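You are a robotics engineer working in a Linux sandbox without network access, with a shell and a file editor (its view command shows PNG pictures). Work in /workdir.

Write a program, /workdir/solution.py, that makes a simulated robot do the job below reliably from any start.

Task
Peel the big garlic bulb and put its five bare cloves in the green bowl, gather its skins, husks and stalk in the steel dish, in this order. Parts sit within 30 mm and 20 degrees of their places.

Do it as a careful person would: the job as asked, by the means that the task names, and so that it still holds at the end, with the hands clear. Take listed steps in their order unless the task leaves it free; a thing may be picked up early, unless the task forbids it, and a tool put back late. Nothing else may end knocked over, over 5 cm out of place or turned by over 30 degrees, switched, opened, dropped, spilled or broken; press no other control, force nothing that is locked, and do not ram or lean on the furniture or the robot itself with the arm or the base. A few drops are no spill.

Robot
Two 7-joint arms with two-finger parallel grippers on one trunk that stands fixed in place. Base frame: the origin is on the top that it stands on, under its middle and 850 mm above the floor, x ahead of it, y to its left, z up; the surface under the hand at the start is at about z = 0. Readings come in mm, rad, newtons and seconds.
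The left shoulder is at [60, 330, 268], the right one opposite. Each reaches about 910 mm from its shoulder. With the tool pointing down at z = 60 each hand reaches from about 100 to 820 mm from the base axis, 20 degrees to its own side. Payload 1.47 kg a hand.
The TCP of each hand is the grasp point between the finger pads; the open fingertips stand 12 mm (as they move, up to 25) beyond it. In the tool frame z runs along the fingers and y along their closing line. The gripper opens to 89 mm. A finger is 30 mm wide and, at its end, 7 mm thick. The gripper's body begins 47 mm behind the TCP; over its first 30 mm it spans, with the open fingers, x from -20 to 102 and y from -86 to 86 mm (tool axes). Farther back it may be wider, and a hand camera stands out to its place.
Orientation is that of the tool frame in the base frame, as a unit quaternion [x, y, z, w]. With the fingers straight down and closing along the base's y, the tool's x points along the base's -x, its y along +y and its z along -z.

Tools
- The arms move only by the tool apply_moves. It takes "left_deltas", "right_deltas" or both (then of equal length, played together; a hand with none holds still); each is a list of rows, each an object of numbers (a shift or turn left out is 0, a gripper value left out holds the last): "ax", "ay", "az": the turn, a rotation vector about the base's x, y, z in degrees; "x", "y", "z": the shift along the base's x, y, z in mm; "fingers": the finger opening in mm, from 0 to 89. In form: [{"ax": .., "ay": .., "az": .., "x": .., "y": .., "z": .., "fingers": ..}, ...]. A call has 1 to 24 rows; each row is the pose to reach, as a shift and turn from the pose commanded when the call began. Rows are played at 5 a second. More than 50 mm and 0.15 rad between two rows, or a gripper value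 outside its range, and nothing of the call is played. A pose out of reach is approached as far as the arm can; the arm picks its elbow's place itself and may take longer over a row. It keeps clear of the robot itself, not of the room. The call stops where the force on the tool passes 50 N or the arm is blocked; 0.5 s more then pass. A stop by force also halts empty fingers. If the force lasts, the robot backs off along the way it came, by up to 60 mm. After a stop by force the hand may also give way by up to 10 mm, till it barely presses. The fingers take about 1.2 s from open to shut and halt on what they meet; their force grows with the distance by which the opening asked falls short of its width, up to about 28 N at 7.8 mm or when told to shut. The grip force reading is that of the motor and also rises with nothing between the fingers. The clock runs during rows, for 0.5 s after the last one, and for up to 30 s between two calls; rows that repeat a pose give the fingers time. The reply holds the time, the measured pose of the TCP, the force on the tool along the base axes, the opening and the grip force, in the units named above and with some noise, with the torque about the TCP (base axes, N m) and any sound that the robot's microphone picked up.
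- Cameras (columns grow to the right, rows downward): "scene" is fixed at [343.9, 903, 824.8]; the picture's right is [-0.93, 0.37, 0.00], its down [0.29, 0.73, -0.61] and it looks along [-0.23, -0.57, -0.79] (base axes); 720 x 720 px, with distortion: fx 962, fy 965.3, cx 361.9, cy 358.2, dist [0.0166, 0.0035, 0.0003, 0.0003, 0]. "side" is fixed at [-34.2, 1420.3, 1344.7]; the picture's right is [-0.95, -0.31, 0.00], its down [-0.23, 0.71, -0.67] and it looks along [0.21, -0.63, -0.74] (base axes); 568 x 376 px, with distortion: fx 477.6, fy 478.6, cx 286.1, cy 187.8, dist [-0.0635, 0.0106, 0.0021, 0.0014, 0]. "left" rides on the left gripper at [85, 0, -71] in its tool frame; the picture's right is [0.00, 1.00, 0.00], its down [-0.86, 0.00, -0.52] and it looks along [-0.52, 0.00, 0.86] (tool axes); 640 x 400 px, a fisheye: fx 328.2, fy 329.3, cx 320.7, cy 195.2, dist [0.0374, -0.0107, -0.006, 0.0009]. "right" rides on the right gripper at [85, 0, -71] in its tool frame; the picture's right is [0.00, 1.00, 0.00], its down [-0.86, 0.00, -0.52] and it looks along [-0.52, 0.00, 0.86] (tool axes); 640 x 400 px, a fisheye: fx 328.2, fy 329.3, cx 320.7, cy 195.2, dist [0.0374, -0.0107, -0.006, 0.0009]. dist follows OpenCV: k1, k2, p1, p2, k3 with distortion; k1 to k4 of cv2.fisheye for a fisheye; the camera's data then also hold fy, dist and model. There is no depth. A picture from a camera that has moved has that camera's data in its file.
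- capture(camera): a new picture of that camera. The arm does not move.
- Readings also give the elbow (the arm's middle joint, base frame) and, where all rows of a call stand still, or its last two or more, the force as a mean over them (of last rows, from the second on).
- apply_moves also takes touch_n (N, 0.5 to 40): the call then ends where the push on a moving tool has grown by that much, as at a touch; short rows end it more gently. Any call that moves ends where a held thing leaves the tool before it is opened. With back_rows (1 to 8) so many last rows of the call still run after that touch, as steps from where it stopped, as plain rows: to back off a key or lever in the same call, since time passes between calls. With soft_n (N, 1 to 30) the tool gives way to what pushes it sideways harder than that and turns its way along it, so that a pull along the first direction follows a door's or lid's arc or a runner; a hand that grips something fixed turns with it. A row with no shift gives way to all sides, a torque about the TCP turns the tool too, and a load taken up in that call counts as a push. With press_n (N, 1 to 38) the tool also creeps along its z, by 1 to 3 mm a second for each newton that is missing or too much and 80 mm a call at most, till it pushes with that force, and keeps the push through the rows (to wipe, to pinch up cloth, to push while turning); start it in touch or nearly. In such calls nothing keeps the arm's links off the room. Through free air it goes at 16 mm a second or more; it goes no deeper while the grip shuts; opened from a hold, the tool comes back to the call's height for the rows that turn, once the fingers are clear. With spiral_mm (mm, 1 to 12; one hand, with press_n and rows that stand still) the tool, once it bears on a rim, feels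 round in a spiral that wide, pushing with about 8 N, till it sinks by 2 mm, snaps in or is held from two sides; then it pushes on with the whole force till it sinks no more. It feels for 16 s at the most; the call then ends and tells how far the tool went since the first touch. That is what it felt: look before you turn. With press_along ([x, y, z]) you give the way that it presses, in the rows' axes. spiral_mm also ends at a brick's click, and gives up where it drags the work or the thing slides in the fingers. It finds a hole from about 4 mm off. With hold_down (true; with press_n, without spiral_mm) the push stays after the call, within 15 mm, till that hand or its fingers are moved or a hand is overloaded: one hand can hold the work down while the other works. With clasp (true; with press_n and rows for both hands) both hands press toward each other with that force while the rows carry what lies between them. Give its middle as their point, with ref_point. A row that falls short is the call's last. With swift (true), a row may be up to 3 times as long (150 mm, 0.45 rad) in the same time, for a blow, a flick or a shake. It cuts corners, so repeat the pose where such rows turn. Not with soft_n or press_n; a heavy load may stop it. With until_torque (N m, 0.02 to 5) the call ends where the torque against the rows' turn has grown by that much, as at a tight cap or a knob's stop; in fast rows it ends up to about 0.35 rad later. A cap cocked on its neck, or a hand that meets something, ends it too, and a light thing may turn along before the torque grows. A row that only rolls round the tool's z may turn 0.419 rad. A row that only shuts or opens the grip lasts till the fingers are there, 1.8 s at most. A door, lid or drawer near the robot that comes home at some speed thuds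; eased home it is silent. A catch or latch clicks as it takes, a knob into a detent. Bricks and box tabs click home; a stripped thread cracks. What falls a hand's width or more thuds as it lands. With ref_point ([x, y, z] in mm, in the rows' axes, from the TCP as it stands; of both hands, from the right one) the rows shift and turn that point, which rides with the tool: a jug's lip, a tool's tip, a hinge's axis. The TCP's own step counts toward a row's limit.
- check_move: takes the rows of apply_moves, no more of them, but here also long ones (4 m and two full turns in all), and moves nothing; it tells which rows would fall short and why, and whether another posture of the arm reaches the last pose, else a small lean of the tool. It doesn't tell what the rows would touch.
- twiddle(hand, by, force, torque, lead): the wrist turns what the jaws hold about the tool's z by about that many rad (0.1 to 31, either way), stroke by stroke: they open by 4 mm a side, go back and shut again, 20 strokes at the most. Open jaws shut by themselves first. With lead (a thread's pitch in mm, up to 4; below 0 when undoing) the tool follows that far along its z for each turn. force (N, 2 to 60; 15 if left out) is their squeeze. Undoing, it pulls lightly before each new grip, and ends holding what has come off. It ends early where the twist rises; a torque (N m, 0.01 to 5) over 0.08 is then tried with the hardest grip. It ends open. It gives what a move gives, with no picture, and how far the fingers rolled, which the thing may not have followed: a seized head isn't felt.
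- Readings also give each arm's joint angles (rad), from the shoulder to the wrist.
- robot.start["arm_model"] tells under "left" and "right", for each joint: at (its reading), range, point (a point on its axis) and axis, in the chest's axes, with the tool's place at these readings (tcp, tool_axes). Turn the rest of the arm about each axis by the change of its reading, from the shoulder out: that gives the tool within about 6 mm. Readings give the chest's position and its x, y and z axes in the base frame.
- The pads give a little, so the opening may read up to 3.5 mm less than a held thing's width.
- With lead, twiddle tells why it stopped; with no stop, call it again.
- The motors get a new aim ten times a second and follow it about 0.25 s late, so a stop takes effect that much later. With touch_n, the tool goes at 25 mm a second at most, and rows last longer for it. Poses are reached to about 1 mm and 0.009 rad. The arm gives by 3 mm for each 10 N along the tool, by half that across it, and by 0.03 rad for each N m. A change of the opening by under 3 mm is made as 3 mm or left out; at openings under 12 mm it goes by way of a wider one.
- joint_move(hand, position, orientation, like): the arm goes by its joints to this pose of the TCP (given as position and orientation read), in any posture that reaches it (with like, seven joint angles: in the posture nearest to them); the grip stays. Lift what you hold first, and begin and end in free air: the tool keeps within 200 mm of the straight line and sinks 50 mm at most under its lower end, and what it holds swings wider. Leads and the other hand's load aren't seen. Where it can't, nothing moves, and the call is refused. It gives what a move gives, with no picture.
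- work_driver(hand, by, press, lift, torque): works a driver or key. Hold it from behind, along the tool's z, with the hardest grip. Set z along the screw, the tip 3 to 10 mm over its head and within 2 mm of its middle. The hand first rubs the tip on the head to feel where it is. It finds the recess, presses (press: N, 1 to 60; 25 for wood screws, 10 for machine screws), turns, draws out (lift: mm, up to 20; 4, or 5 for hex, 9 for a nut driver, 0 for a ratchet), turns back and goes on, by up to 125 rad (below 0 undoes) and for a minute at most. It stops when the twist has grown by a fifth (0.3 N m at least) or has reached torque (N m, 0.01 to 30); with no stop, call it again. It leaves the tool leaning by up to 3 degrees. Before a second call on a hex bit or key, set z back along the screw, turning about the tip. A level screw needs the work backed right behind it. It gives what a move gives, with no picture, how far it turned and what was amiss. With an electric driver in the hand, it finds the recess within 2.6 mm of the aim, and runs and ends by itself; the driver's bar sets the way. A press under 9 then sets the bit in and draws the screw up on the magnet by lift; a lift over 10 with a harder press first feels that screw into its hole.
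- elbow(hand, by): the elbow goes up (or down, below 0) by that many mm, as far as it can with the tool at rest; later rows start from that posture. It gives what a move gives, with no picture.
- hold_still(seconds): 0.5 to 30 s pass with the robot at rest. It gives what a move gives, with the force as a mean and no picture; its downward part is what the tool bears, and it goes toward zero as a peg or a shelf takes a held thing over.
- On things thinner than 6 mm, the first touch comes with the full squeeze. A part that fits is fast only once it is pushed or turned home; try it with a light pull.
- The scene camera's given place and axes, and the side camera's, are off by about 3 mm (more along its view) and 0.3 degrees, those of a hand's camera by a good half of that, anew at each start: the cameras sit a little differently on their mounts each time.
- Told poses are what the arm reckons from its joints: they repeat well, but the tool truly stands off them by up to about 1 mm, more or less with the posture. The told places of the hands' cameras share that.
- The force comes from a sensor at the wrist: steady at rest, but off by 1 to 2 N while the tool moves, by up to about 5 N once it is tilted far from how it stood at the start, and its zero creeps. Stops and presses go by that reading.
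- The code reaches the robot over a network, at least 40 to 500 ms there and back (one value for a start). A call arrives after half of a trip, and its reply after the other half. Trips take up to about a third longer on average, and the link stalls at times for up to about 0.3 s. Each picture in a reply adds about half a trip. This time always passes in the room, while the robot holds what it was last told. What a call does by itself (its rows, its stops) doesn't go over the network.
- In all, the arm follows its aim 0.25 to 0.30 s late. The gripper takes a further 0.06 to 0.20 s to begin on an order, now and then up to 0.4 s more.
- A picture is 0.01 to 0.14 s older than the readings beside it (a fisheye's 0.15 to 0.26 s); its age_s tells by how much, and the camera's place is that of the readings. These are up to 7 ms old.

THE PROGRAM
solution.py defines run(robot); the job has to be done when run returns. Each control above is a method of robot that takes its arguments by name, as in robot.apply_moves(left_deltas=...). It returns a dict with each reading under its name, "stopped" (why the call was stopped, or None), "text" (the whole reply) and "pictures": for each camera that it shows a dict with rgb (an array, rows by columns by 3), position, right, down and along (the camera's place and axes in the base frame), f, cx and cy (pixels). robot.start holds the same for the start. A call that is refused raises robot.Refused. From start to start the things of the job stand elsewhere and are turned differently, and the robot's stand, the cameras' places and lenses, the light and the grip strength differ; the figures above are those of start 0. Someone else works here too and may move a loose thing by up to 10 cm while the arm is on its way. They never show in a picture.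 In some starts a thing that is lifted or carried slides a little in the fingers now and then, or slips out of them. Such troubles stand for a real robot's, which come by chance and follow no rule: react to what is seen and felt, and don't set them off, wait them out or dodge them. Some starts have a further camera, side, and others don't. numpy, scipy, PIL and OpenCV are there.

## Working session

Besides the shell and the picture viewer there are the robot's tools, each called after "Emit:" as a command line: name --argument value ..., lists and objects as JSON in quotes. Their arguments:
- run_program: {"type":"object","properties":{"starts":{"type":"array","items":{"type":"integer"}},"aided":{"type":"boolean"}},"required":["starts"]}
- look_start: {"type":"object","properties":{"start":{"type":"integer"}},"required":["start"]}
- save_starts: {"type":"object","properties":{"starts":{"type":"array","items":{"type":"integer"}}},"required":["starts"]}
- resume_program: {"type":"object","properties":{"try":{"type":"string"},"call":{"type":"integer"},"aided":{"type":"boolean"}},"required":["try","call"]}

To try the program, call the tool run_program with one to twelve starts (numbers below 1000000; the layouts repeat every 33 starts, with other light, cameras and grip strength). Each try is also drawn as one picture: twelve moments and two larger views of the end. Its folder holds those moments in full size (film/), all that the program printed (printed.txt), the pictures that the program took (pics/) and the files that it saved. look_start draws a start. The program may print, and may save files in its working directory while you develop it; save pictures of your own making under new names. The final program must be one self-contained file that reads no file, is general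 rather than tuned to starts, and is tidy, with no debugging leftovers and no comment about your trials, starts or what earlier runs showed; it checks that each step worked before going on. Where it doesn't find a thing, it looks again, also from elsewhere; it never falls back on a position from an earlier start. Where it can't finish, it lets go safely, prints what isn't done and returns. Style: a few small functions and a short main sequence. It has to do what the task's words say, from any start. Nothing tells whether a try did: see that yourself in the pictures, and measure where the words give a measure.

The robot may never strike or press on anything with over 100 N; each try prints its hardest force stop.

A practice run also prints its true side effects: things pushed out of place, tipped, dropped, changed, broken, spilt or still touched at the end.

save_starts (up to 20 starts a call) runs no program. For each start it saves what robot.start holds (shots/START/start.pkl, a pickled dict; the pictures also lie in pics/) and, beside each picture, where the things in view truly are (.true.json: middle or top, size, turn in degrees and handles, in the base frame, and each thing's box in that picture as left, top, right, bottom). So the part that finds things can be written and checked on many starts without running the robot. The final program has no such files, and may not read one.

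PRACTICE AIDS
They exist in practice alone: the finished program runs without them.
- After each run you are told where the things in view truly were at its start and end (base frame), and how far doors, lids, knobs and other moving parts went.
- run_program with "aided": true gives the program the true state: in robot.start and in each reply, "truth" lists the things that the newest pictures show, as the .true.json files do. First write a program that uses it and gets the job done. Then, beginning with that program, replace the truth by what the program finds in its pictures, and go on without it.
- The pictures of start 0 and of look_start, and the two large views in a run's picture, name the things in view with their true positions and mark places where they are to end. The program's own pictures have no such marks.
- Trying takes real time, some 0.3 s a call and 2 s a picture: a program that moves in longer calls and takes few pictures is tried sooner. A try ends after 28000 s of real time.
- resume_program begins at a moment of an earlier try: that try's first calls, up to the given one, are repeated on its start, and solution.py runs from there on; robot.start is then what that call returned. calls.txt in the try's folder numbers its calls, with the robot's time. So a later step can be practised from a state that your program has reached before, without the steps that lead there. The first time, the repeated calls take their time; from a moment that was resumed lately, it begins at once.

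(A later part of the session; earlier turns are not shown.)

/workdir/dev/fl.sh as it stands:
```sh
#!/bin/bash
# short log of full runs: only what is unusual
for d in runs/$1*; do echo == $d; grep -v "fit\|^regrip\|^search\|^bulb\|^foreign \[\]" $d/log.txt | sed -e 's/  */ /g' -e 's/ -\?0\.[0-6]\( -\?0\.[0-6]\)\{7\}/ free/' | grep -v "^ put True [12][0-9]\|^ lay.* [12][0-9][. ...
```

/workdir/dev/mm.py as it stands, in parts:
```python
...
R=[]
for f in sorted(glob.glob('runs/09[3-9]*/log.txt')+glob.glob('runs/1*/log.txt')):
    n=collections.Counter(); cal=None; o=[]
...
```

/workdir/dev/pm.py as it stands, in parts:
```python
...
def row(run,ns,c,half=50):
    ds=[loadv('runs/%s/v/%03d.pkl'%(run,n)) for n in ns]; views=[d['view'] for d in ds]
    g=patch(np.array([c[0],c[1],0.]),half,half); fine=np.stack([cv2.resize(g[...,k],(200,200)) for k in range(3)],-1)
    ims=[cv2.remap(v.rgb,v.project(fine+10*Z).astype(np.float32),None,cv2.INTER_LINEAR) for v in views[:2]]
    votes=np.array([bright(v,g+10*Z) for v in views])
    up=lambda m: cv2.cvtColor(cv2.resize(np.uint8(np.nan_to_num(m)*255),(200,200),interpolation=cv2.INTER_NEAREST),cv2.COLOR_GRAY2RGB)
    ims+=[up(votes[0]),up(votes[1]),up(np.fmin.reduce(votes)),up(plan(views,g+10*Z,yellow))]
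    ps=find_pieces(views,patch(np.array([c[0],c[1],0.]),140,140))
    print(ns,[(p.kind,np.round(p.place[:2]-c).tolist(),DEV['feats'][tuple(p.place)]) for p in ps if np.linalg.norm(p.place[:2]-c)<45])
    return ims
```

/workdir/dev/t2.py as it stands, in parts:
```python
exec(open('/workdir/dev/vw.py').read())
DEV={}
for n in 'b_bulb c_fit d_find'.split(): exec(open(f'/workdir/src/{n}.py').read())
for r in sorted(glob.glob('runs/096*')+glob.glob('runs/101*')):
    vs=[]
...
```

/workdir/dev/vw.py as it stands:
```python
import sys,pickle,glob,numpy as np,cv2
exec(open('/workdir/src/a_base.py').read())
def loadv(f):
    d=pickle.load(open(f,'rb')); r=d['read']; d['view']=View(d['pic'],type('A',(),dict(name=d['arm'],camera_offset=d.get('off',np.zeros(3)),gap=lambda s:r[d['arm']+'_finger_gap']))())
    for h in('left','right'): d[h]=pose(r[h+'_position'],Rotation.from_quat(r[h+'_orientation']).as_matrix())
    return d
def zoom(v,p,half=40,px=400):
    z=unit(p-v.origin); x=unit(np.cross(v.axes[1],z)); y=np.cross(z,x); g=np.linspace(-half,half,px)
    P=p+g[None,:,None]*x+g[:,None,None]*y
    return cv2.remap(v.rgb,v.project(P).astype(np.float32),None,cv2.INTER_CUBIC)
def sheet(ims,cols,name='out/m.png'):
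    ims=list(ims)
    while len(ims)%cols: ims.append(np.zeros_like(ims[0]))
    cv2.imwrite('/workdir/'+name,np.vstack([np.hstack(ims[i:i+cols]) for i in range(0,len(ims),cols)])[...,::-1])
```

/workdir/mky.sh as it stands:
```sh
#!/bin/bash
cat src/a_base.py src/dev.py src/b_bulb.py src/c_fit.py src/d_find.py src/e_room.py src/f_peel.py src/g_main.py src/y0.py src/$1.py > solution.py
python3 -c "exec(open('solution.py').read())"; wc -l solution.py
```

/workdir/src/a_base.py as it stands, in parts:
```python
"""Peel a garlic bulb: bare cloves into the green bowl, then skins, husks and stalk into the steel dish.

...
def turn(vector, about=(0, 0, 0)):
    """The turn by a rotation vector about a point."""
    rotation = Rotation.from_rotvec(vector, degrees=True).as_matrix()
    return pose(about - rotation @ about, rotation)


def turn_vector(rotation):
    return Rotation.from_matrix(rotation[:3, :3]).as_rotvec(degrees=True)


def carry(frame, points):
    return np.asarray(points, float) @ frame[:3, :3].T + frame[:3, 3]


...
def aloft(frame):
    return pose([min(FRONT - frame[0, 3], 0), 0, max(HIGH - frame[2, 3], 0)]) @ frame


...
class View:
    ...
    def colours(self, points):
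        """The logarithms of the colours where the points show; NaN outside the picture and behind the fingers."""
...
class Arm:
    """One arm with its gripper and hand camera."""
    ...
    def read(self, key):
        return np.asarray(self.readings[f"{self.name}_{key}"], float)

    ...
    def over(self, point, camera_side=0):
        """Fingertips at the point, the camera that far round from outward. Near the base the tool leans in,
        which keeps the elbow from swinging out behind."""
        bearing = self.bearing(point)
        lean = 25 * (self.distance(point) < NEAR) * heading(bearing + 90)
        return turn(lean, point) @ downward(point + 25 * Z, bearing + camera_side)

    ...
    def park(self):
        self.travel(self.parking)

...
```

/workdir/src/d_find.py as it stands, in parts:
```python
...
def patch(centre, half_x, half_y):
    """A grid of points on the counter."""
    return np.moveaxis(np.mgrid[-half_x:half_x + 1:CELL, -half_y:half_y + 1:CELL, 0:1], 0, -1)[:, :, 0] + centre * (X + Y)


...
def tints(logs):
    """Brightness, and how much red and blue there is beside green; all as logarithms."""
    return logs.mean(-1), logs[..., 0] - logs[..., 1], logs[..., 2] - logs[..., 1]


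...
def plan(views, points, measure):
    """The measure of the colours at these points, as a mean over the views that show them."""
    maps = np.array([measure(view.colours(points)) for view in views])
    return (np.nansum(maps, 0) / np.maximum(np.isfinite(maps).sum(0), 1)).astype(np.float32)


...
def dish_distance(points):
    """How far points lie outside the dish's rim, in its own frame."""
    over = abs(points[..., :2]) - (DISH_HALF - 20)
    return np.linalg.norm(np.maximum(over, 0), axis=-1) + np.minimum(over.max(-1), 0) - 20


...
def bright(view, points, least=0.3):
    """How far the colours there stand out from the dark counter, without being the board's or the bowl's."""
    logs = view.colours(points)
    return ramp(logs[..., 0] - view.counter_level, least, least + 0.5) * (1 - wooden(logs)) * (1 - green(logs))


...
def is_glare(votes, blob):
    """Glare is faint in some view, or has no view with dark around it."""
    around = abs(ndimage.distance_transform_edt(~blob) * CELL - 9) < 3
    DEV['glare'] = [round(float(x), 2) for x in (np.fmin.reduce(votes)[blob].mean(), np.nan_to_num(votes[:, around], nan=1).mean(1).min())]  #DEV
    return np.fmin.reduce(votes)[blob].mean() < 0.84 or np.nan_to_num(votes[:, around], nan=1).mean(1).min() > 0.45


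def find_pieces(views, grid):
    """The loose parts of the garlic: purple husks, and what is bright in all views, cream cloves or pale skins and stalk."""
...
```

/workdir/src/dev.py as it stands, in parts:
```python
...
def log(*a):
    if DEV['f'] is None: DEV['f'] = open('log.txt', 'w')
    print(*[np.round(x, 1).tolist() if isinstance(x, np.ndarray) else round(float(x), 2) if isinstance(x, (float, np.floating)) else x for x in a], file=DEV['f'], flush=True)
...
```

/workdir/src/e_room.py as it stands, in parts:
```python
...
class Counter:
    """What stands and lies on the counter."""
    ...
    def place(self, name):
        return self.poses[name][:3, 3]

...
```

```bash
cd /workdir; dev/fl.sh 106 200
```

```text
== runs/106_start3300
 locate bulb [186, 260] 0.16 last [190, 262] true [183, 266]
clove 90 at [400. 60.] gap 11 touch -0.9 <pop> 584
clove 234 at [350. 190.] gap 14 touch 1.1 <pop> 615.2
stalk -127 at [380. 300.] gap 12 touch 0.5
pick clove left open 40 clear 7 z 26.2 gap 22.8
 look 59 clove [400, 60] 
 look 76 clove [394, 64] 
stock [('skin', [380, -290]), ('skin', [350, -210]), ('husk', [400, -150]), ('husk', [320, -140]), ('husk', [270, -90]), ('husk', [400, -80]), ('husk', [160, -30]), ('stalk', [380, 300])] {'clove': 4,
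 look 88 clove [395, 62] 
stock [('skin', [380, -290]), ('skin', [350, -210]), ('husk', [400, -150]), ('husk', [320, -140]), ('husk', [270, -90]), ('husk', [400, -80]), ('husk', [160, -30]), ('stalk', [380, 300])] {'clove': 4,
 look 96 clove [395, 61] 
stock [('skin', [380, -290]), ('skin', [350, -210]), ('husk', [400, -150]), ('husk', [320, -140]), ('husk', [270, -90]), ('husk', [400, -80]), ('husk', [160, -30]), ('stalk', [380, 300])] {'clove': 4,
pick skin left open 64 clear 3 z 26 gap 32.7
pick skin left open 63 clear 4 z 26.2 gap 32.3
 look 136 clove [395, 61] 
stock [] {'clove': 4, 'skin': 2, 'husk': 5, 'stalk': 1}
 look 144 clove [396, 62] 
stock [] {'clove': 4, 'skin': 2, 'husk': 5, 'stalk': 1}
 look 152 clove [395, 61] 
stock [] {'clove': 4, 'skin': 2, 'husk': 5, 'stalk': 1}
DONE 1578 elbow (-83, [345, 335, 300], [-0, -0, -1])
== runs/106_start3308
joint_move refused right [204, 180, 200] [0, 0, -1] [345, -219, 300] it found no way there; nothing moved
 SHORT right 47.7 42.78 [204, 180, 200] [0.9, 0.1, 0.4, 2, -0, 1.1, -0.9]
joint_move refused right [204, 180, 200] [0, 0, -1] [217.4, 140.6, 209.9] it found no way there; nothing moved
 SHORT right 49 43.26 [204, 180, 200] [0.9, 0.1, 0.4, 2, -0, 1.1, -0.9]
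joint_move refused right [204, 180, 200] [0, 0, -1] [345, -219, 300] it found no way there; nothing moved
 SHORT right 60.6 43.28 [204, 180, 200] [0.9, 0.1, 0.4, 2, -0.1, 1.1, -0.9]
GIVEUP the right arm's way is blocked 60.6
== runs/106_start3314
 locate bulb [168, 216] 0.14 last [170, 216] true [166, 224]
skin 0 | g18.7 v0.5 -0.1 -0.1 1.4 f0.6 B<pop> o AGAIN <snap>
skin 180 | g18.7<pop> v0 0 0.7 1<snap> f1 B o AGAIN
husk 162 | g8.8<pop> v-0.7 -0.2 0.2 0.3 1 f0.8 B o CL <snap> o AGAIN
husk 306 | g8.8<pop> v-0 -0.1 0 1 f1.1 B o CL <snap> o AGAIN
husk 306 | g8.8 v0.5 0.2 0.3 0.1 1.6 f1.2 B o CL o AGAIN
husk 234 | g8.8<pop> v0.2 0.2 0.3 0.2 1.1 f1.6 B o CL <snap> o AGAIN
husk 234 | g8.8 v0.5 0.1 1 f1.6 B o CL o AGAIN
clove 90 at [340. 20.] gap 17 touch 0.1 <pop> 769.5
stalk -152 at [340. 180.] gap 16 touch 1.4
pick clove left open 38 clear 7 z 26.3 gap 21.1
pick clove left open 41 clear 7 z 27.1 gap 21.8
pick clove left open 41 clear 7 z 26.8 gap 24.1
stock [('skin', [380, -290]), ('skin', [350, -210]), ('husk', [400, -150]), ('husk', [320, -140]), ('husk', [270, -90]), ('husk', [400, -80]), ('husk', [330, -50]), ('stalk', [340, 180])] {'clove': 5,
pick skin left open 65 clear 2 z 27.2 gap 32.6
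pick skin left open 67 clear 6 z 26.1 gap 32.3
 look 104 husk [400, -150] husk [-70, 113] [1076, 47, 26] ( husk 14); husk [7, -3] [976, 47, 26] ( husk 9)
pick husk left open 59 clear 2 z 26.6 gap 29.2
stock [] {'clove': 5, 'skin': 2, 'husk': 5, 'stalk': 1}
DONE 1514.4 elbow (-83, [345, -325, 300], [-0, -0, -1])
== runs/106_start3319
skin 0 | g18.8 v-0.7 -0 -0.2 -0.1 1.4 f-0.2 B o<pop> AGAIN <snap>
skin 180 | g18.8 v-0.2 0 0 -0.2 0.1 0.3 1.4<pop><snap> f-0 B o AGAIN
skin 180 | g18.8<pop> v0.3 0 0.5 0.5 0.5 1.4<snap> f-0.1 B o AGAIN
skin 180 | g18.8<pop> v-0 0.1 0.2 0.2 1.3<snap> f0.1 B o AGAIN
husk 162 | g8.7 v-0.4 0.3 0.4 0.7<pop, pop> f0.2 B o CL <snap, snap> o AGAIN
husk 90 | g8.7 v-0.6 0.2 1.4 f0.1 B o CL o AGAIN
husk 90 | g8.7<pop> v0.4 0 0 0.1 1.9 f0.1 B o CL <snap> o AGAIN
husk 90 | g8.7<pop> v0.1 0 0 0.4 1.6 f0.5 B o CL <snap> o AGAIN
husk 234 | g8.7<pop> v0.1 0.1 0.1 0.2 0.9 f0.9 B o CL <snap> o AGAIN
husk 234 | g8.7 v0.4 0.3 1.3 f0.8 B o CL o AGAIN
husk 234 | g8.4<pop> v-0.1 -0.1 -0.1 0.1 0 0.1 1.6 f1.1 B<pop> o CL o AGAIN
clove 18 at [400. 250.] gap 20 touch 0.2 1.7 4.9 0.2pop <thud><pop> 779.3
clove 162 at [370. 360.] gap 13 touch -0.8 <pop> 810.5
clove 306 at [350. 440.] gap 20 touch -3.5 0.1 -0.5 -0.2 2.4 3.9 6 846.7
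stalk -95 at [370. 280.] gap 5 touch -0.5
pick clove left open 42 clear 1 z 26.5 gap 25.5
pick clove left open 41 clear 1 z 26.9 gap 23.5
 look 90 clove [370, 360] clove [3, 7] [368, 19, 18] (clove 4); stalk [-30, -68] [540, 60, 8] (stalk 16)
pick clove left open 41 clear 1 z 26.6 gap 23.2
pick clove left open 40 clear 7 z 26.9 gap 22.7
 look 100 clove [350, 440] 
 look 108 husk [440, -96] 
stock [('skin', [380, -290]), ('skin', [350, -210]), ('husk', [400, -150]), ('husk', [320, -140]), ('husk', [270, -90]), ('husk', [400, -80]), ('husk', [330, -50]), ('stalk', [370, 280]), ('stalk', [3
pick clove left open 37 clear 6 z 26 gap 22.7
stock [('skin', [380, -290]), ('skin', [350, -210]), ('husk', [400, -150]), ('husk', [320, -140]), ('husk', [270, -90]), ('husk', [330, -50]), ('stalk', [370, 280]), ('stalk', [338, 279]), ('husk', [4
pick skin left open 64 clear 3 z 27 gap 32.8
pick skin left open 63 clear 3 z 26.3 gap 32.8
pick husk left open 58 clear 7 z 26.1 gap 29.1
 look 144 stalk [370, 280] 
 look 146 stalk [338, 279] skin [-95, 101] [1896, 57, 37] (stalk 140); stalk [0, 1] [872, 85, 10] (stalk 4)
pick stalk left open 35 clear 20 z 33.4 FAILED gap 0 
pick husk left open 50 clear 4 z 26.3 gap 8.7
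joint_move refused right [243.2, 379.6, 200] [0, 0, -1] [345, -185.4, 300] it found no way there; nothing moved
 SHORT right 1513.4 39.33 [243.2, 379.6, 200] [1.2, 1.1, 0.3, 0.5, -0.3, 1.6, -0.9]
joint_move refused right [243.2, 379.6, 200] [0, 0, -1] [249.7, 341.3, 206.1] it found no way there; nothing moved
 SHORT right 1514.3 39.43 [243.2, 379.6, 200] [1.2, 1.1, 0.3, 0.5, -0.3, 1.6, -0.9]
joint_move refused right [243.2, 379.6, 200] [0, 0, -1] [345, -185.4, 300] it found no way there; nothing moved
 SHORT right 1525.9 39.19 [243.2, 379.6, 200] [1.2, 1.1, 0.4, 0.4, -0.3, 1.6, -0.9]
GIVEUP the right arm's way is blocked 1525.9
== runs/106_start3322
joint_move refused right [230, 192, 200] [0, 0, -1] [345, -224.2, 300] it found no way there; nothing moved
 SHORT right 53.7 20.89 [230, 192, 200] [0.9, 0.2, 0.4, 1.8, -0.1, 1.1, -0.9]
joint_move refused right [230, 192, 200] [0, 0, -1] [235.2, 172.3, 204.6] it found no way there; nothing moved
 SHORT right 55.4 21.29 [230, 192, 200] [0.9, 0.2, 0.4, 1.8, -0.1, 1.1, -0.9]
joint_move refused right [230, 192, 200] [0, 0, -1] [345, -224.2, 300] it found no way there; nothing moved
 SHORT right 68.4 20.31 [230, 192, 200] [0.9, 0.2, 0.4, 1.8, -0.1, 1.1, -0.9]
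GIVEUP the right arm's way is blocked 68.4
== runs/106_start3326
joint_move refused right [226, 188, 200] [0, 0, -1] [345, -224, 300] it found no way there; nothing moved
 SHORT right 46.7 23.44 [226, 188, 200] [0.9, 0.2, 0.4, 1.9, -0.1, 1.1, -0.9]
joint_move refused right [226, 188, 200] [0, 0, -1] [232, 165.9, 205] it found no way there; nothing moved
 SHORT right 47.9 23.94 [226, 188, 200] [0.9, 0.2, 0.4, 1.9, -0.1, 1.1, -0.9]
joint_move refused right [226, 188, 200] [0, 0, -1] [345, -224, 300] it found no way there; nothing moved
 SHORT right 58.1 23.32 [226, 188, 200] [0.9, 0.2, 0.4, 1.8, -0.1, 1.1, -0.9]
GIVEUP the right arm's way is blocked 58.1
```

```bash
cd /workdir; cat > dev/t1.py <<'E'
exec(open('/workdir/dev/vw.py').read())
DEV={}
for n in 'b_bulb c_fit d_find'.split(): exec(open(f'/workdir/src/{n}.py').read())
ims=[]
for run,ns,c in (('106_start3300',(56,57,58,59),(395,64,10.)),('106_start3319',(145,146),(290,320,8.))):
    V=[loadv('runs/%s/v/%03d.pkl'%(run,n))['view'] for n in ns]; c=np.array(c); g=patch(c,140,140)
    ims+=[zoom(v,c,60 if len(ns)>2 else 130,300) for v in V]
    for k in range(2,len(V)+1):
        views=V[:k]; print(run,k,[(p.kind,np.round(p.place),DEV['feats'][tuple(p.place)]) for p in find_pieces(views,g)])
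        votes=np.array([bright(v,g+10*Z) for v in views]); m=np.linalg.norm(g-c*(1,1,0),axis=-1)<20
        blob=(np.fmin.reduce(votes)>0.5)&m
        if blob.any(): is_glare(votes,blob); print(blob.sum()*4,DEV['glare'],plan(views,g+10*Z,yellow)[blob].mean(),[round(float(v.counter_level),2) for v in views],[np.round(np.nanmedian(np.array(tints(v.colours(g+10*Z)))[:,blob],1),2) for v in views])
    if len(ns)==2: ims+=[cv2.resize(np.repeat((np.nan_to_num(v)*255).astype(np.uint8)[...,None],3,2),(300,300)) for v in votes]
sheet(ims,4)
E
python3 dev/t1.py
```

```text
106_start3300 2 [('clove', array([373., 138.,   0.]), [416, 22, 18, 0.89, 0.95, 0.0, np.float64(0.0)])]
308 [0.72, 0.0] 0.94912237 [3.55, 3.66] [array([ 4.43, -0.04, -0.2 ], dtype=float32), array([ 4.25, -0.02, -0.22], dtype=float32)]
106_start3300 3 [('clove', array([373., 138.,   0.]), [368, 20, 18, 0.9, 0.94, 0.0, np.float64(0.0)])]
256 [0.74, 0.0] 0.97323686 [3.55, 3.66, 3.56] [array([ 4.46, -0.04, -0.21], dtype=float32), array([ 4.25, -0.01, -0.22], dtype=float32), array([ 4.43, -0.03, -0.23], dtype=float32)]
106_start3300 4 [('clove', array([373., 138.,   0.]), [360, 19, 18, 0.92, 0.94, 0.0, np.float64(0.0)])]
252 [0.74, 0.0] 0.98076475 [3.55, 3.66, 3.56, 3.7] [array([ 4.46, -0.04, -0.21], dtype=float32), array([ 4.25, -0.01, -0.22], dtype=float32), array([ 4.43, -0.02, -0.23], dtype=float32), array([ 4.54, -0.02, -0.24], dtype=float32)]
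106_start3319 2 [('skin', array([243., 379.,   0.]), [1888, 56, 37, 0.03, 0.85, 0.36, np.float64(0.0)]), ('stalk', array([338., 280.,   0.]), [888, 86, 10, 0.01, 0.96, 0.0, np.float64(0.0)])]
```

View /workdir/out/m.png

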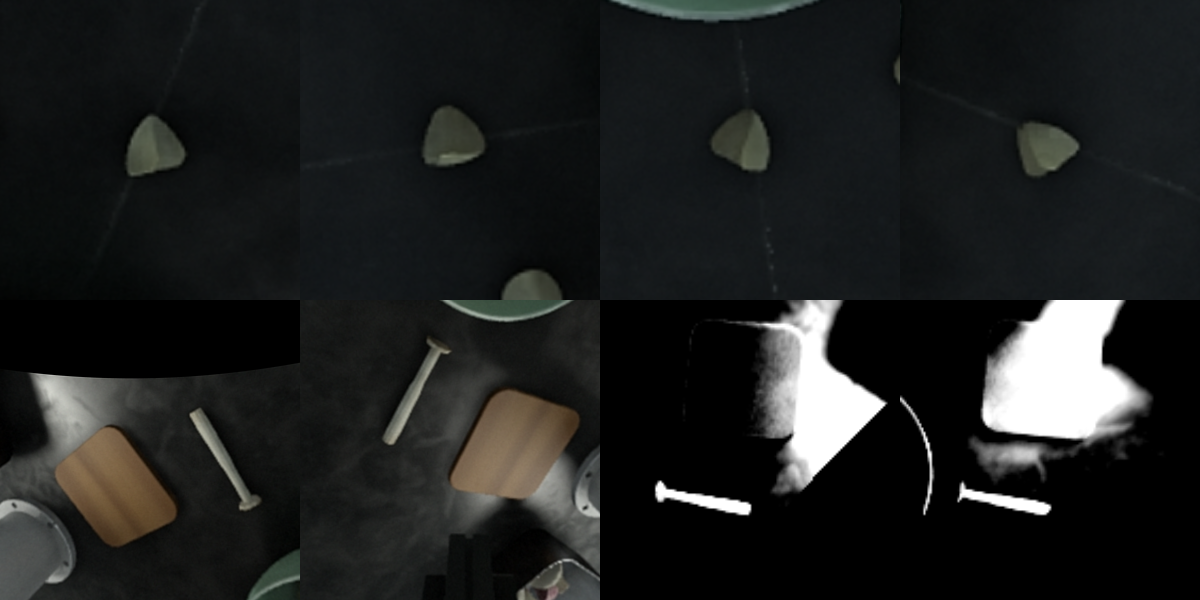

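```bash
cd /workdir; cat > dev/gl.py <<'E'
exec(open('/workdir/dev/vw.py').read())
DEV={}
for n in 'b_bulb c_fit d_find'.split(): exec(open(f'/workdir/src/{n}.py').read())
from multiprocessing import Pool
_g=is_glare
def is_glare(v,b): _g(v,b); return False
def work(r):
    out=[]; log=open(r+'/log.txt').read(); import re
    prev=0
    for m in re.finditer(r'  look (\d+) (\w+) \[(-?[\d.]+), (-?[\d.]+)\]',log):
        n=int(m[1]); c=np.array([float(m[3]),float(m[4]),0]); D=[]
        for k in range(n,max(n-4,prev),-1):
            d=loadv('%s/v/%03d.pkl'%(r,k))
            if d['tag']!='piece': break
            D.insert(0,d)
        prev=n
        if len(D)<2: continue
        T={tuple(t['centre']):t for d in D for t in d['truth']}.values()
        for k in sorted({2,len(D)}):
            for p in find_pieces([d['view'] for d in D[:k]],patch(c,140,140)):
                if p.kind=='husk': continue
                if any(t['name']=='bowl' and np.linalg.norm((t['centre']-p.place)[:2])<80 or t['name']=='steel dish' and dish_distance(carry(turn(-t['yaw']*Z),p.place-t['centre']))<0 for t in T): continue
                G=[t for t in T if 'garlic' in t['name'] and 'board' not in t['name'] and 'husk' not in t['name']]
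                e=min([np.linalg.norm((t['centre']-p.place)[:2]) for t in G]+[99])
                out.append((r[5:],n,k,p.kind,np.round(p.place[:2]).tolist(),e<22,np.linalg.norm(p.place-c)<30,DEV['feats'][tuple(p.place)][:6]))
    return out
R=sum(Pool(8).map(work,sorted(glob.glob('runs/09[3-6]*')+glob.glob('runs/101*')+glob.glob('runs/10[6-9]*')+glob.glob('runs/11*'))),[])
pickle.dump(R,open('out/gl.pkl','wb'))
t=[r for r in R if r[5]]; f=[r for r in R if not r[5]]; print(len(t),len(f))
for r in sorted(t,key=lambda r:r[7][4]-r[7][5])[:16]: print('T',r)
for r in sorted(f,key=lambda r:r[7][5]-r[7][4])[:16]: print('F',r)
E
nproc; time python3 dev/gl.py 2>&1 | sed -e 's/np.True_/T/g' -e 's/np.False_/F/g' -e 's/\.0\b//g'
cat > src/y13.py <<'E'
def run(robot):
    readings = dict(robot.start); counter = Counter([Arm(robot, name, readings) for name in ("left", "right")])
    for arm in sorted(counter.arms, key=lambda arm: -arm.side * arm.aim[1, 3]): arm.park()
    arm = counter.arms[1]
    def check(goal):
        v = np.r_[goal[:3, 3] - arm.aim[:3, 3], turn_vector(goal @ np.linalg.inv(arm.aim))]
        return robot.check_move(right_deltas=[dict(zip("x y z ax ay az".split(), map(float, v)))])
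    for p, side in (((204, 180, 0), 60), ((204, 180, 0), -60), ((243, 380, 0), -60), ((300, -100, 0), 0)):
        r = check(aloft(arm.over(np.array(p, float), side)))
        print(p, side, {k: v for k, v in r.items() if not k.startswith(('left', 'right', 'truth', 'chest'))})
E
./mky.sh y13
```

```text
2
338 1
T ('096_start1007', 98, 2, 'skin', [436, -147], T, T, [528, 31, 17, 0.05, 0.98, 0.34])
T ('095_start25658', 120, 2, 'skin', [411, 461], T, F, [640, 35, 19, 0.01, 0.95, 0.29])
T ('106_start3300', 53, 2, 'clove', [395, 61], T, F, [280, 17, 16, 0.93, 0.66, 0])
T ('106_start3300', 59, 4, 'clove', [348, 185], T, F, [220, 19, 12, 0.92, 0.7, 0.03])
T ('101_start1997', 78, 2, 'clove', [367, 22], T, F, [396, 20, 19, 0.98, 0.92, 0.25])
T ('101_start1997', 78, 4, 'clove', [367, 22], T, F, [396, 20, 19, 0.99, 0.91, 0.24])
T ('101_start1997', 72, 2, 'clove', [368, 23], T, F, [360, 19, 18, 0.99, 0.89, 0.21])
T ('101_start1997', 80, 2, 'clove', [367, 23], T, T, [376, 19, 19, 0.99, 0.93, 0.24])
T ('101_start1997', 74, 2, 'clove', [367, 23], T, T, [392, 20, 19, 0.99, 0.93, 0.23])
T ('096_start1007', 98, 2, 'skin', [446, -168], T, T, [956, 41, 23, 0.01, 0.98, 0.27])
T ('101_start1997', 68, 2, 'clove', [367, 25], T, F, [404, 20, 19, 0.99, 0.95, 0.24])
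T ('101_start1997', 74, 2, 'clove', [391, 32], T, F, [384, 21, 18, 0.96, 0.82, 0.11])
T ('101_start1997', 78, 2, 'clove', [391, 31], T, F, [404, 22, 19, 0.96, 0.83, 0.1])
T ('101_start1997', 78, 4, 'clove', [391, 32], T, F, [364, 20, 18, 0.97, 0.83, 0.1])
T ('106_start3300', 59, 2, 'clove', [395, 62], T, T, [300, 18, 16, 0.95, 0.73, 0])
T ('106_start3300', 59, 4, 'clove', [394, 63], T, T, [252, 17, 15, 0.97, 0.74, 0])
F ('106_start3319', 146, 2, 'skin', [243, 380], False, F, [1884, 57, 37, 0.03, 0.85, 0.35])
1345 solution.py
real	0m30.436s
user	0m35.202s
sys	0m22.235s
```

Emit:
run_program --starts '[3308]'

```text
start 3308: the program ran to its end; ended at 14 s after 9 calls; force stops 0; side effects: none; picture: runs/107_start3308/film.png
truly, at the start (base frame, mm): bowl middle [209.0, -46.0, 34.0], turned 132.0 degrees; steel dish middle [241.0, 502.0, 30.0], turned -116.0 degrees; purple garlic husk middle [206.0, 168.0, 38.0], turned -95.0 degrees; purple garlic husk middle [216.0, 183.0, 38.0], turned -95.0 degrees; purple garlic husk middle [208.0, 200.0, 38.0], turned -95.0 degrees; purple garlic husk middle [186.0, 198.0, 38.0], turned -95.0 degrees; purple garlic husk middle [184.0, 173.0, 38.0], turned -95.0 degrees; big garlic skin middle [199.0, 169.0, 32.0], turned -95.0 degrees; big garlic skin middle [201.0, 200.0, 32.0], turned -95.0 degrees; big garlic stalk middle [200.0, 184.0, 52.0], turned -95.0 degrees; little garlic board middle [200.0, 184.0, 4.0], turned -95.0 degrees
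truly, at the end (base frame, mm): bowl middle [209.0, -46.0, 34.0], turned 132.0 degrees; steel dish middle [241.0, 502.0, 30.0], turned -116.0 degrees; purple garlic husk middle [206.0, 168.0, 38.0], turned -95.0 degrees; purple garlic husk middle [216.0, 183.0, 38.0], turned -95.0 degrees; purple garlic husk middle [208.0, 200.0, 38.0], turned -95.0 degrees; purple garlic husk middle [186.0, 198.0, 38.0], turned -95.0 degrees; purple garlic husk middle [184.0, 173.0, 38.0], turned -95.0 degrees; big garlic skin middle [199.0, 169.0, 32.0], turned -95.0 degrees; big garlic skin middle [201.0, 200.0, 32.0], turned -95.0 degrees; big garlic stalk middle [200.0, 184.0, 52.0], turned -95.0 degrees; mortar middle [248.0, -712.0, 45.0], turned -90.0 degrees; ramekin middle [0.0, -660.0, 23.0], turned -90.0 degrees; little garlic board middle [200.0, 184.0, 4.0], turned -95.0 degrees
(204, 180, 0) 60 {'stopped': None, 'text': 'right hand would fall short: row 1 (row 1: the arm would meet the other arm; short by 53.0 mm and 0.175 rad; no clear posture reaches the last pose from here; it does with the tool turned by [0.0, 0.524, 0.0] rad about the base axes)', 'pictures': {}}
(204, 180, 0) -60 {'stopped': None, 'text': 'every row is in reach', 'every row is in reach': '', 'pictures': {}}
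(243, 380, 0) -60 {'stopped': None, 'text': 'right hand would fall short: row 1 (row 1: the arm is stretched; short by 38.0 mm and 0.017 rad; no clear posture reaches the last pose from here; it does with the tool turned by [0.506, 0.14, 0.0] rad about the base axes)', 'pictures': {}}
(300, -100, 0) 0 {'stopped': None, 'text': 'every row is in reach', 'every row is in reach': '', 'pictures': {}}
```

```bash
cd /workdir; cat > src/y13.py <<'E'
def run(robot):
    readings = dict(robot.start); counter = Counter([Arm(robot, name, readings) for name in ("left", "right")])
    for arm in sorted(counter.arms, key=lambda arm: -arm.side * arm.aim[1, 3]): arm.park()
    arm = counter.arms[1]
    def check(goal):
        v = np.r_[goal[:3, 3] - arm.aim[:3, 3], turn_vector(goal @ np.linalg.inv(arm.aim))]
        t = robot.check_move(right_deltas=[dict(zip("x y z ax ay az".split(), map(float, v)))])['text']
        DEV.setdefault('T', set()).add(''.join(c for c in t if not c.isdigit() and c != '-')[40:])
        return '.' if 'every row' in t else 'X' if 'no clear' in t else 'o'
    for p in ((183, 266), (166, 224), (222, 313), (231, 306), (200, 184), (226, 191), (144, -60), (137, -7), (110, 150), (65, 171)):
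        p = np.array([*p, 0.])
        log(p, *[''.join(check(arm.over(p + (z - 25) * Z, side)) for side in (-150, -105, -60, 0, 60, 105, 150)) for z in (200, 103)])
    for t in DEV['T']: log(t)
E
./mky.sh y13
```

```text
1348 solution.py
```

Emit:
run_program --starts '[3308]' --aided true

```text
start 3308: the program ran to its end; ended at 44 s after 145 calls; force stops 0; side effects: none; picture: runs/108_start3308/film.png
truly, at the start (base frame, mm): bowl middle [209.0, -46.0, 34.0], turned 132.0 degrees; steel dish middle [241.0, 502.0, 30.0], turned -116.0 degrees; purple garlic husk middle [206.0, 168.0, 38.0], turned -95.0 degrees; purple garlic husk middle [216.0, 183.0, 38.0], turned -95.0 degrees; purple garlic husk middle [208.0, 200.0, 38.0], turned -95.0 degrees; purple garlic husk middle [186.0, 198.0, 38.0], turned -95.0 degrees; purple garlic husk middle [184.0, 173.0, 38.0], turned -95.0 degrees; big garlic skin middle [199.0, 169.0, 32.0], turned -95.0 degrees; big garlic skin middle [201.0, 200.0, 32.0], turned -95.0 degrees; big garlic stalk middle [200.0, 184.0, 52.0], turned -95.0 degrees; little garlic board middle [200.0, 184.0, 4.0], turned -95.0 degrees
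truly, at the end (base frame, mm): bowl middle [209.0, -46.0, 34.0], turned 132.0 degrees; steel dish middle [241.0, 502.0, 30.0], turned -116.0 degrees; purple garlic husk middle [206.0, 168.0, 38.0], turned -95.0 degrees; purple garlic husk middle [216.0, 183.0, 38.0], turned -95.0 degrees; purple garlic husk middle [208.0, 200.0, 38.0], turned -95.0 degrees; purple garlic husk middle [186.0, 198.0, 38.0], turned -95.0 degrees; purple garlic husk middle [184.0, 173.0, 38.0], turned -95.0 degrees; big garlic skin middle [199.0, 169.0, 32.0], turned -95.0 degrees; big garlic skin middle [201.0, 200.0, 32.0], turned -95.0 degrees; big garlic stalk middle [200.0, 184.0, 52.0], turned -95.0 degrees; mortar middle [248.0, -712.0, 45.0], turned -90.0 degrees; ramekin middle [0.0, -660.0, 23.0], turned -90.0 degrees; little garlic board middle [200.0, 184.0, 4.0], turned -95.0 degrees
```

```bash
cd /workdir; cat runs/108*/log.txt
```

```text
[183.0, 266.0, 0.0] XXXXXXX XXXXXXX
[166.0, 224.0, 0.0] XXXXXXX XXXXXXX
[222.0, 313.0, 0.0] X..XXXX .....Xo
[231.0, 306.0, 0.0] X..XXXX ......o
[200.0, 184.0, 0.0] ...XXXX ......o
[226.0, 191.0, 0.0] ...XXXX ......o
[144.0, -60.0, 0.0] ....... ......o
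[137.0, -7.0, 0.0] .....o. .....oo
[110.0, 150.0, 0.0] XXXXXXX .....oo
[65.0, 171.0, 0.0] XXXXXXX XXXXXXX

 the arm would meet the robot's body; short by . mm and . rad; no clear posture reaches the last pose from here; it does with the tool turned by [., ., .] rad about the base axes)
 the arm would meet the other arm; short by . mm and . rad; no clear posture reaches the last pose from here)
 the arm would meet the robot's body; short by . mm and . rad; another posture of the arm reaches the last pose)
 the arm would meet the robot's body; short by . mm and . rad; no clear posture reaches the last pose from here)
 the arm would meet the other arm; short by . mm and . rad; no clear posture reaches the last pose from here; it does with the tool turned by [., ., .] rad about the base axes)
 the arm would meet the other arm; short by . mm and . rad; another posture of the arm reaches the last pose)
```

```bash
cd /workdir; for s in 1997 2003 2011 2005; do head -6 runs/101_start$s/log.txt | cut -c1-150; grep -n "" runs/101_start$s/calls.txt | sed -n '17,26p' | cut -c1-200; done
```

```text
search {'bulb': [234.0, 302.0], 'bowl': [116.0, 152.0], 'dish': [240.0, 508.0]}
foreign []
bulb [229.9, 304.9] -93.0 true ([231.0, 306.0, 52.0], -91.0)
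regrip 67.4 [350.5, -150.0, -8.1] 20.0
   fit [-0.2, -0.2, -0.4, -0.3, -0.1, 1.6, 2.2, 1.0, -0.4, 1.4, 0.7, 2.9, 0.2, 0.2, 0.1] 0.37
   fit [0.5, 0.2, 0.0, -0.3, 0.4, 2.3] 0.34
17:17 43.4 s joint_move
18:18 45.8 s joint_move
19:19 46.0 s capture
20:20 49.4 s joint_move
21:21 49.6 s capture
22:22 52.5 s joint_move
23:23 53.7 s apply_moves
24:24 56.3 s apply_moves
25:25 58.0 s apply_moves
26:26 59.8 s apply_moves
search {'bulb': [236.0, 268.0], 'bowl': [346.0, 100.0], 'dish': [114.0, 538.0]}
foreign []
bulb [233.1, 270.0] -66.0 true ([233.0, 271.0, 52.0], -66.0)
regrip 64.0 [349.7, -150.2, -7.9] 20.0
   fit [0.0, -0.6, 0.5, 0.3, 0.1, -1.4, -0.5, 0.9, 1.6, 0.8, -1.3, 5.0, 0.8, 0.4, 0.2] 0.39
   fit [-0.1, 0.1, -0.1, -0.1, 0.5, 1.1] 0.41
17:17 40.2 s apply_moves
18:18 42.5 s joint_move
19:19 44.6 s joint_move
20:20 44.7 s capture
21:21 47.9 s joint_move
22:22 48.0 s capture
23:23 50.6 s joint_move
24:24 51.7 s apply_moves
25:25 54.2 s apply_moves
26:26 55.6 s apply_moves
search {'bulb': [232.0, 268.0], 'bowl': [228.0, 0.0], 'dish': [136.0, 592.0]}
foreign []
bulb [229.1, 268.4] -120.0 true ([228.0, 268.0, 52.0], -121.0)
joint_move refused right [229.1, 268.4, 200.0] [0.0, 0.0, -1.0] [232.0, 268.0, 200.0] it found no way there; nothing moved
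regrip 67.0 [350.1, -149.9, -7.8] 20.0
   fit [1.4, 0.6, -0.1, 0.1, 0.1, -0.9, 0.2, -0.0, 2.8, -0.1, -1.9, 7.3, 2.0, 0.5, 0.0] 0.4
17:17 43.3 s joint_move
18:18 45.4 s joint_move
19:19 45.6 s capture
20:20 48.9 s joint_move
21:21 49.0 s capture
22:22 52.2 s apply_moves
23:23 53.3 s apply_moves
24:24 56.6 s apply_moves
25:25 58.1 s apply_moves
26:26 59.9 s apply_moves
search {'bulb': [238.0, -330.0], 'bowl': [198.0, -140.0], 'dish': [248.0, -556.0]}
foreign []
bulb [235.8, -333.6] 54.0 true ([235.0, -333.0, 52.0], 56.0)
regrip 70.0 [351.1, 148.8, -7.6] 20.0
   fit [0.2, 1.4, -0.9, 0.0, -0.3, 2.6, 2.7, 1.3, 1.5, 1.3, 2.0, -0.7, -0.7, -0.0, -0.1] 0.37
   fit [0.1, -1.1, -0.1, -0.2, -0.2, 0.5] 0.36
17:17 46.0 s joint_move
18:18 48.5 s joint_move
19:19 48.7 s capture
20:20 52.0 s joint_move
21:21 52.1 s capture
22:22 54.9 s joint_move
23:23 56.0 s apply_moves
24:24 58.5 s apply_moves
25:25 60.2 s apply_moves
26:26 62.6 s apply_moves
```

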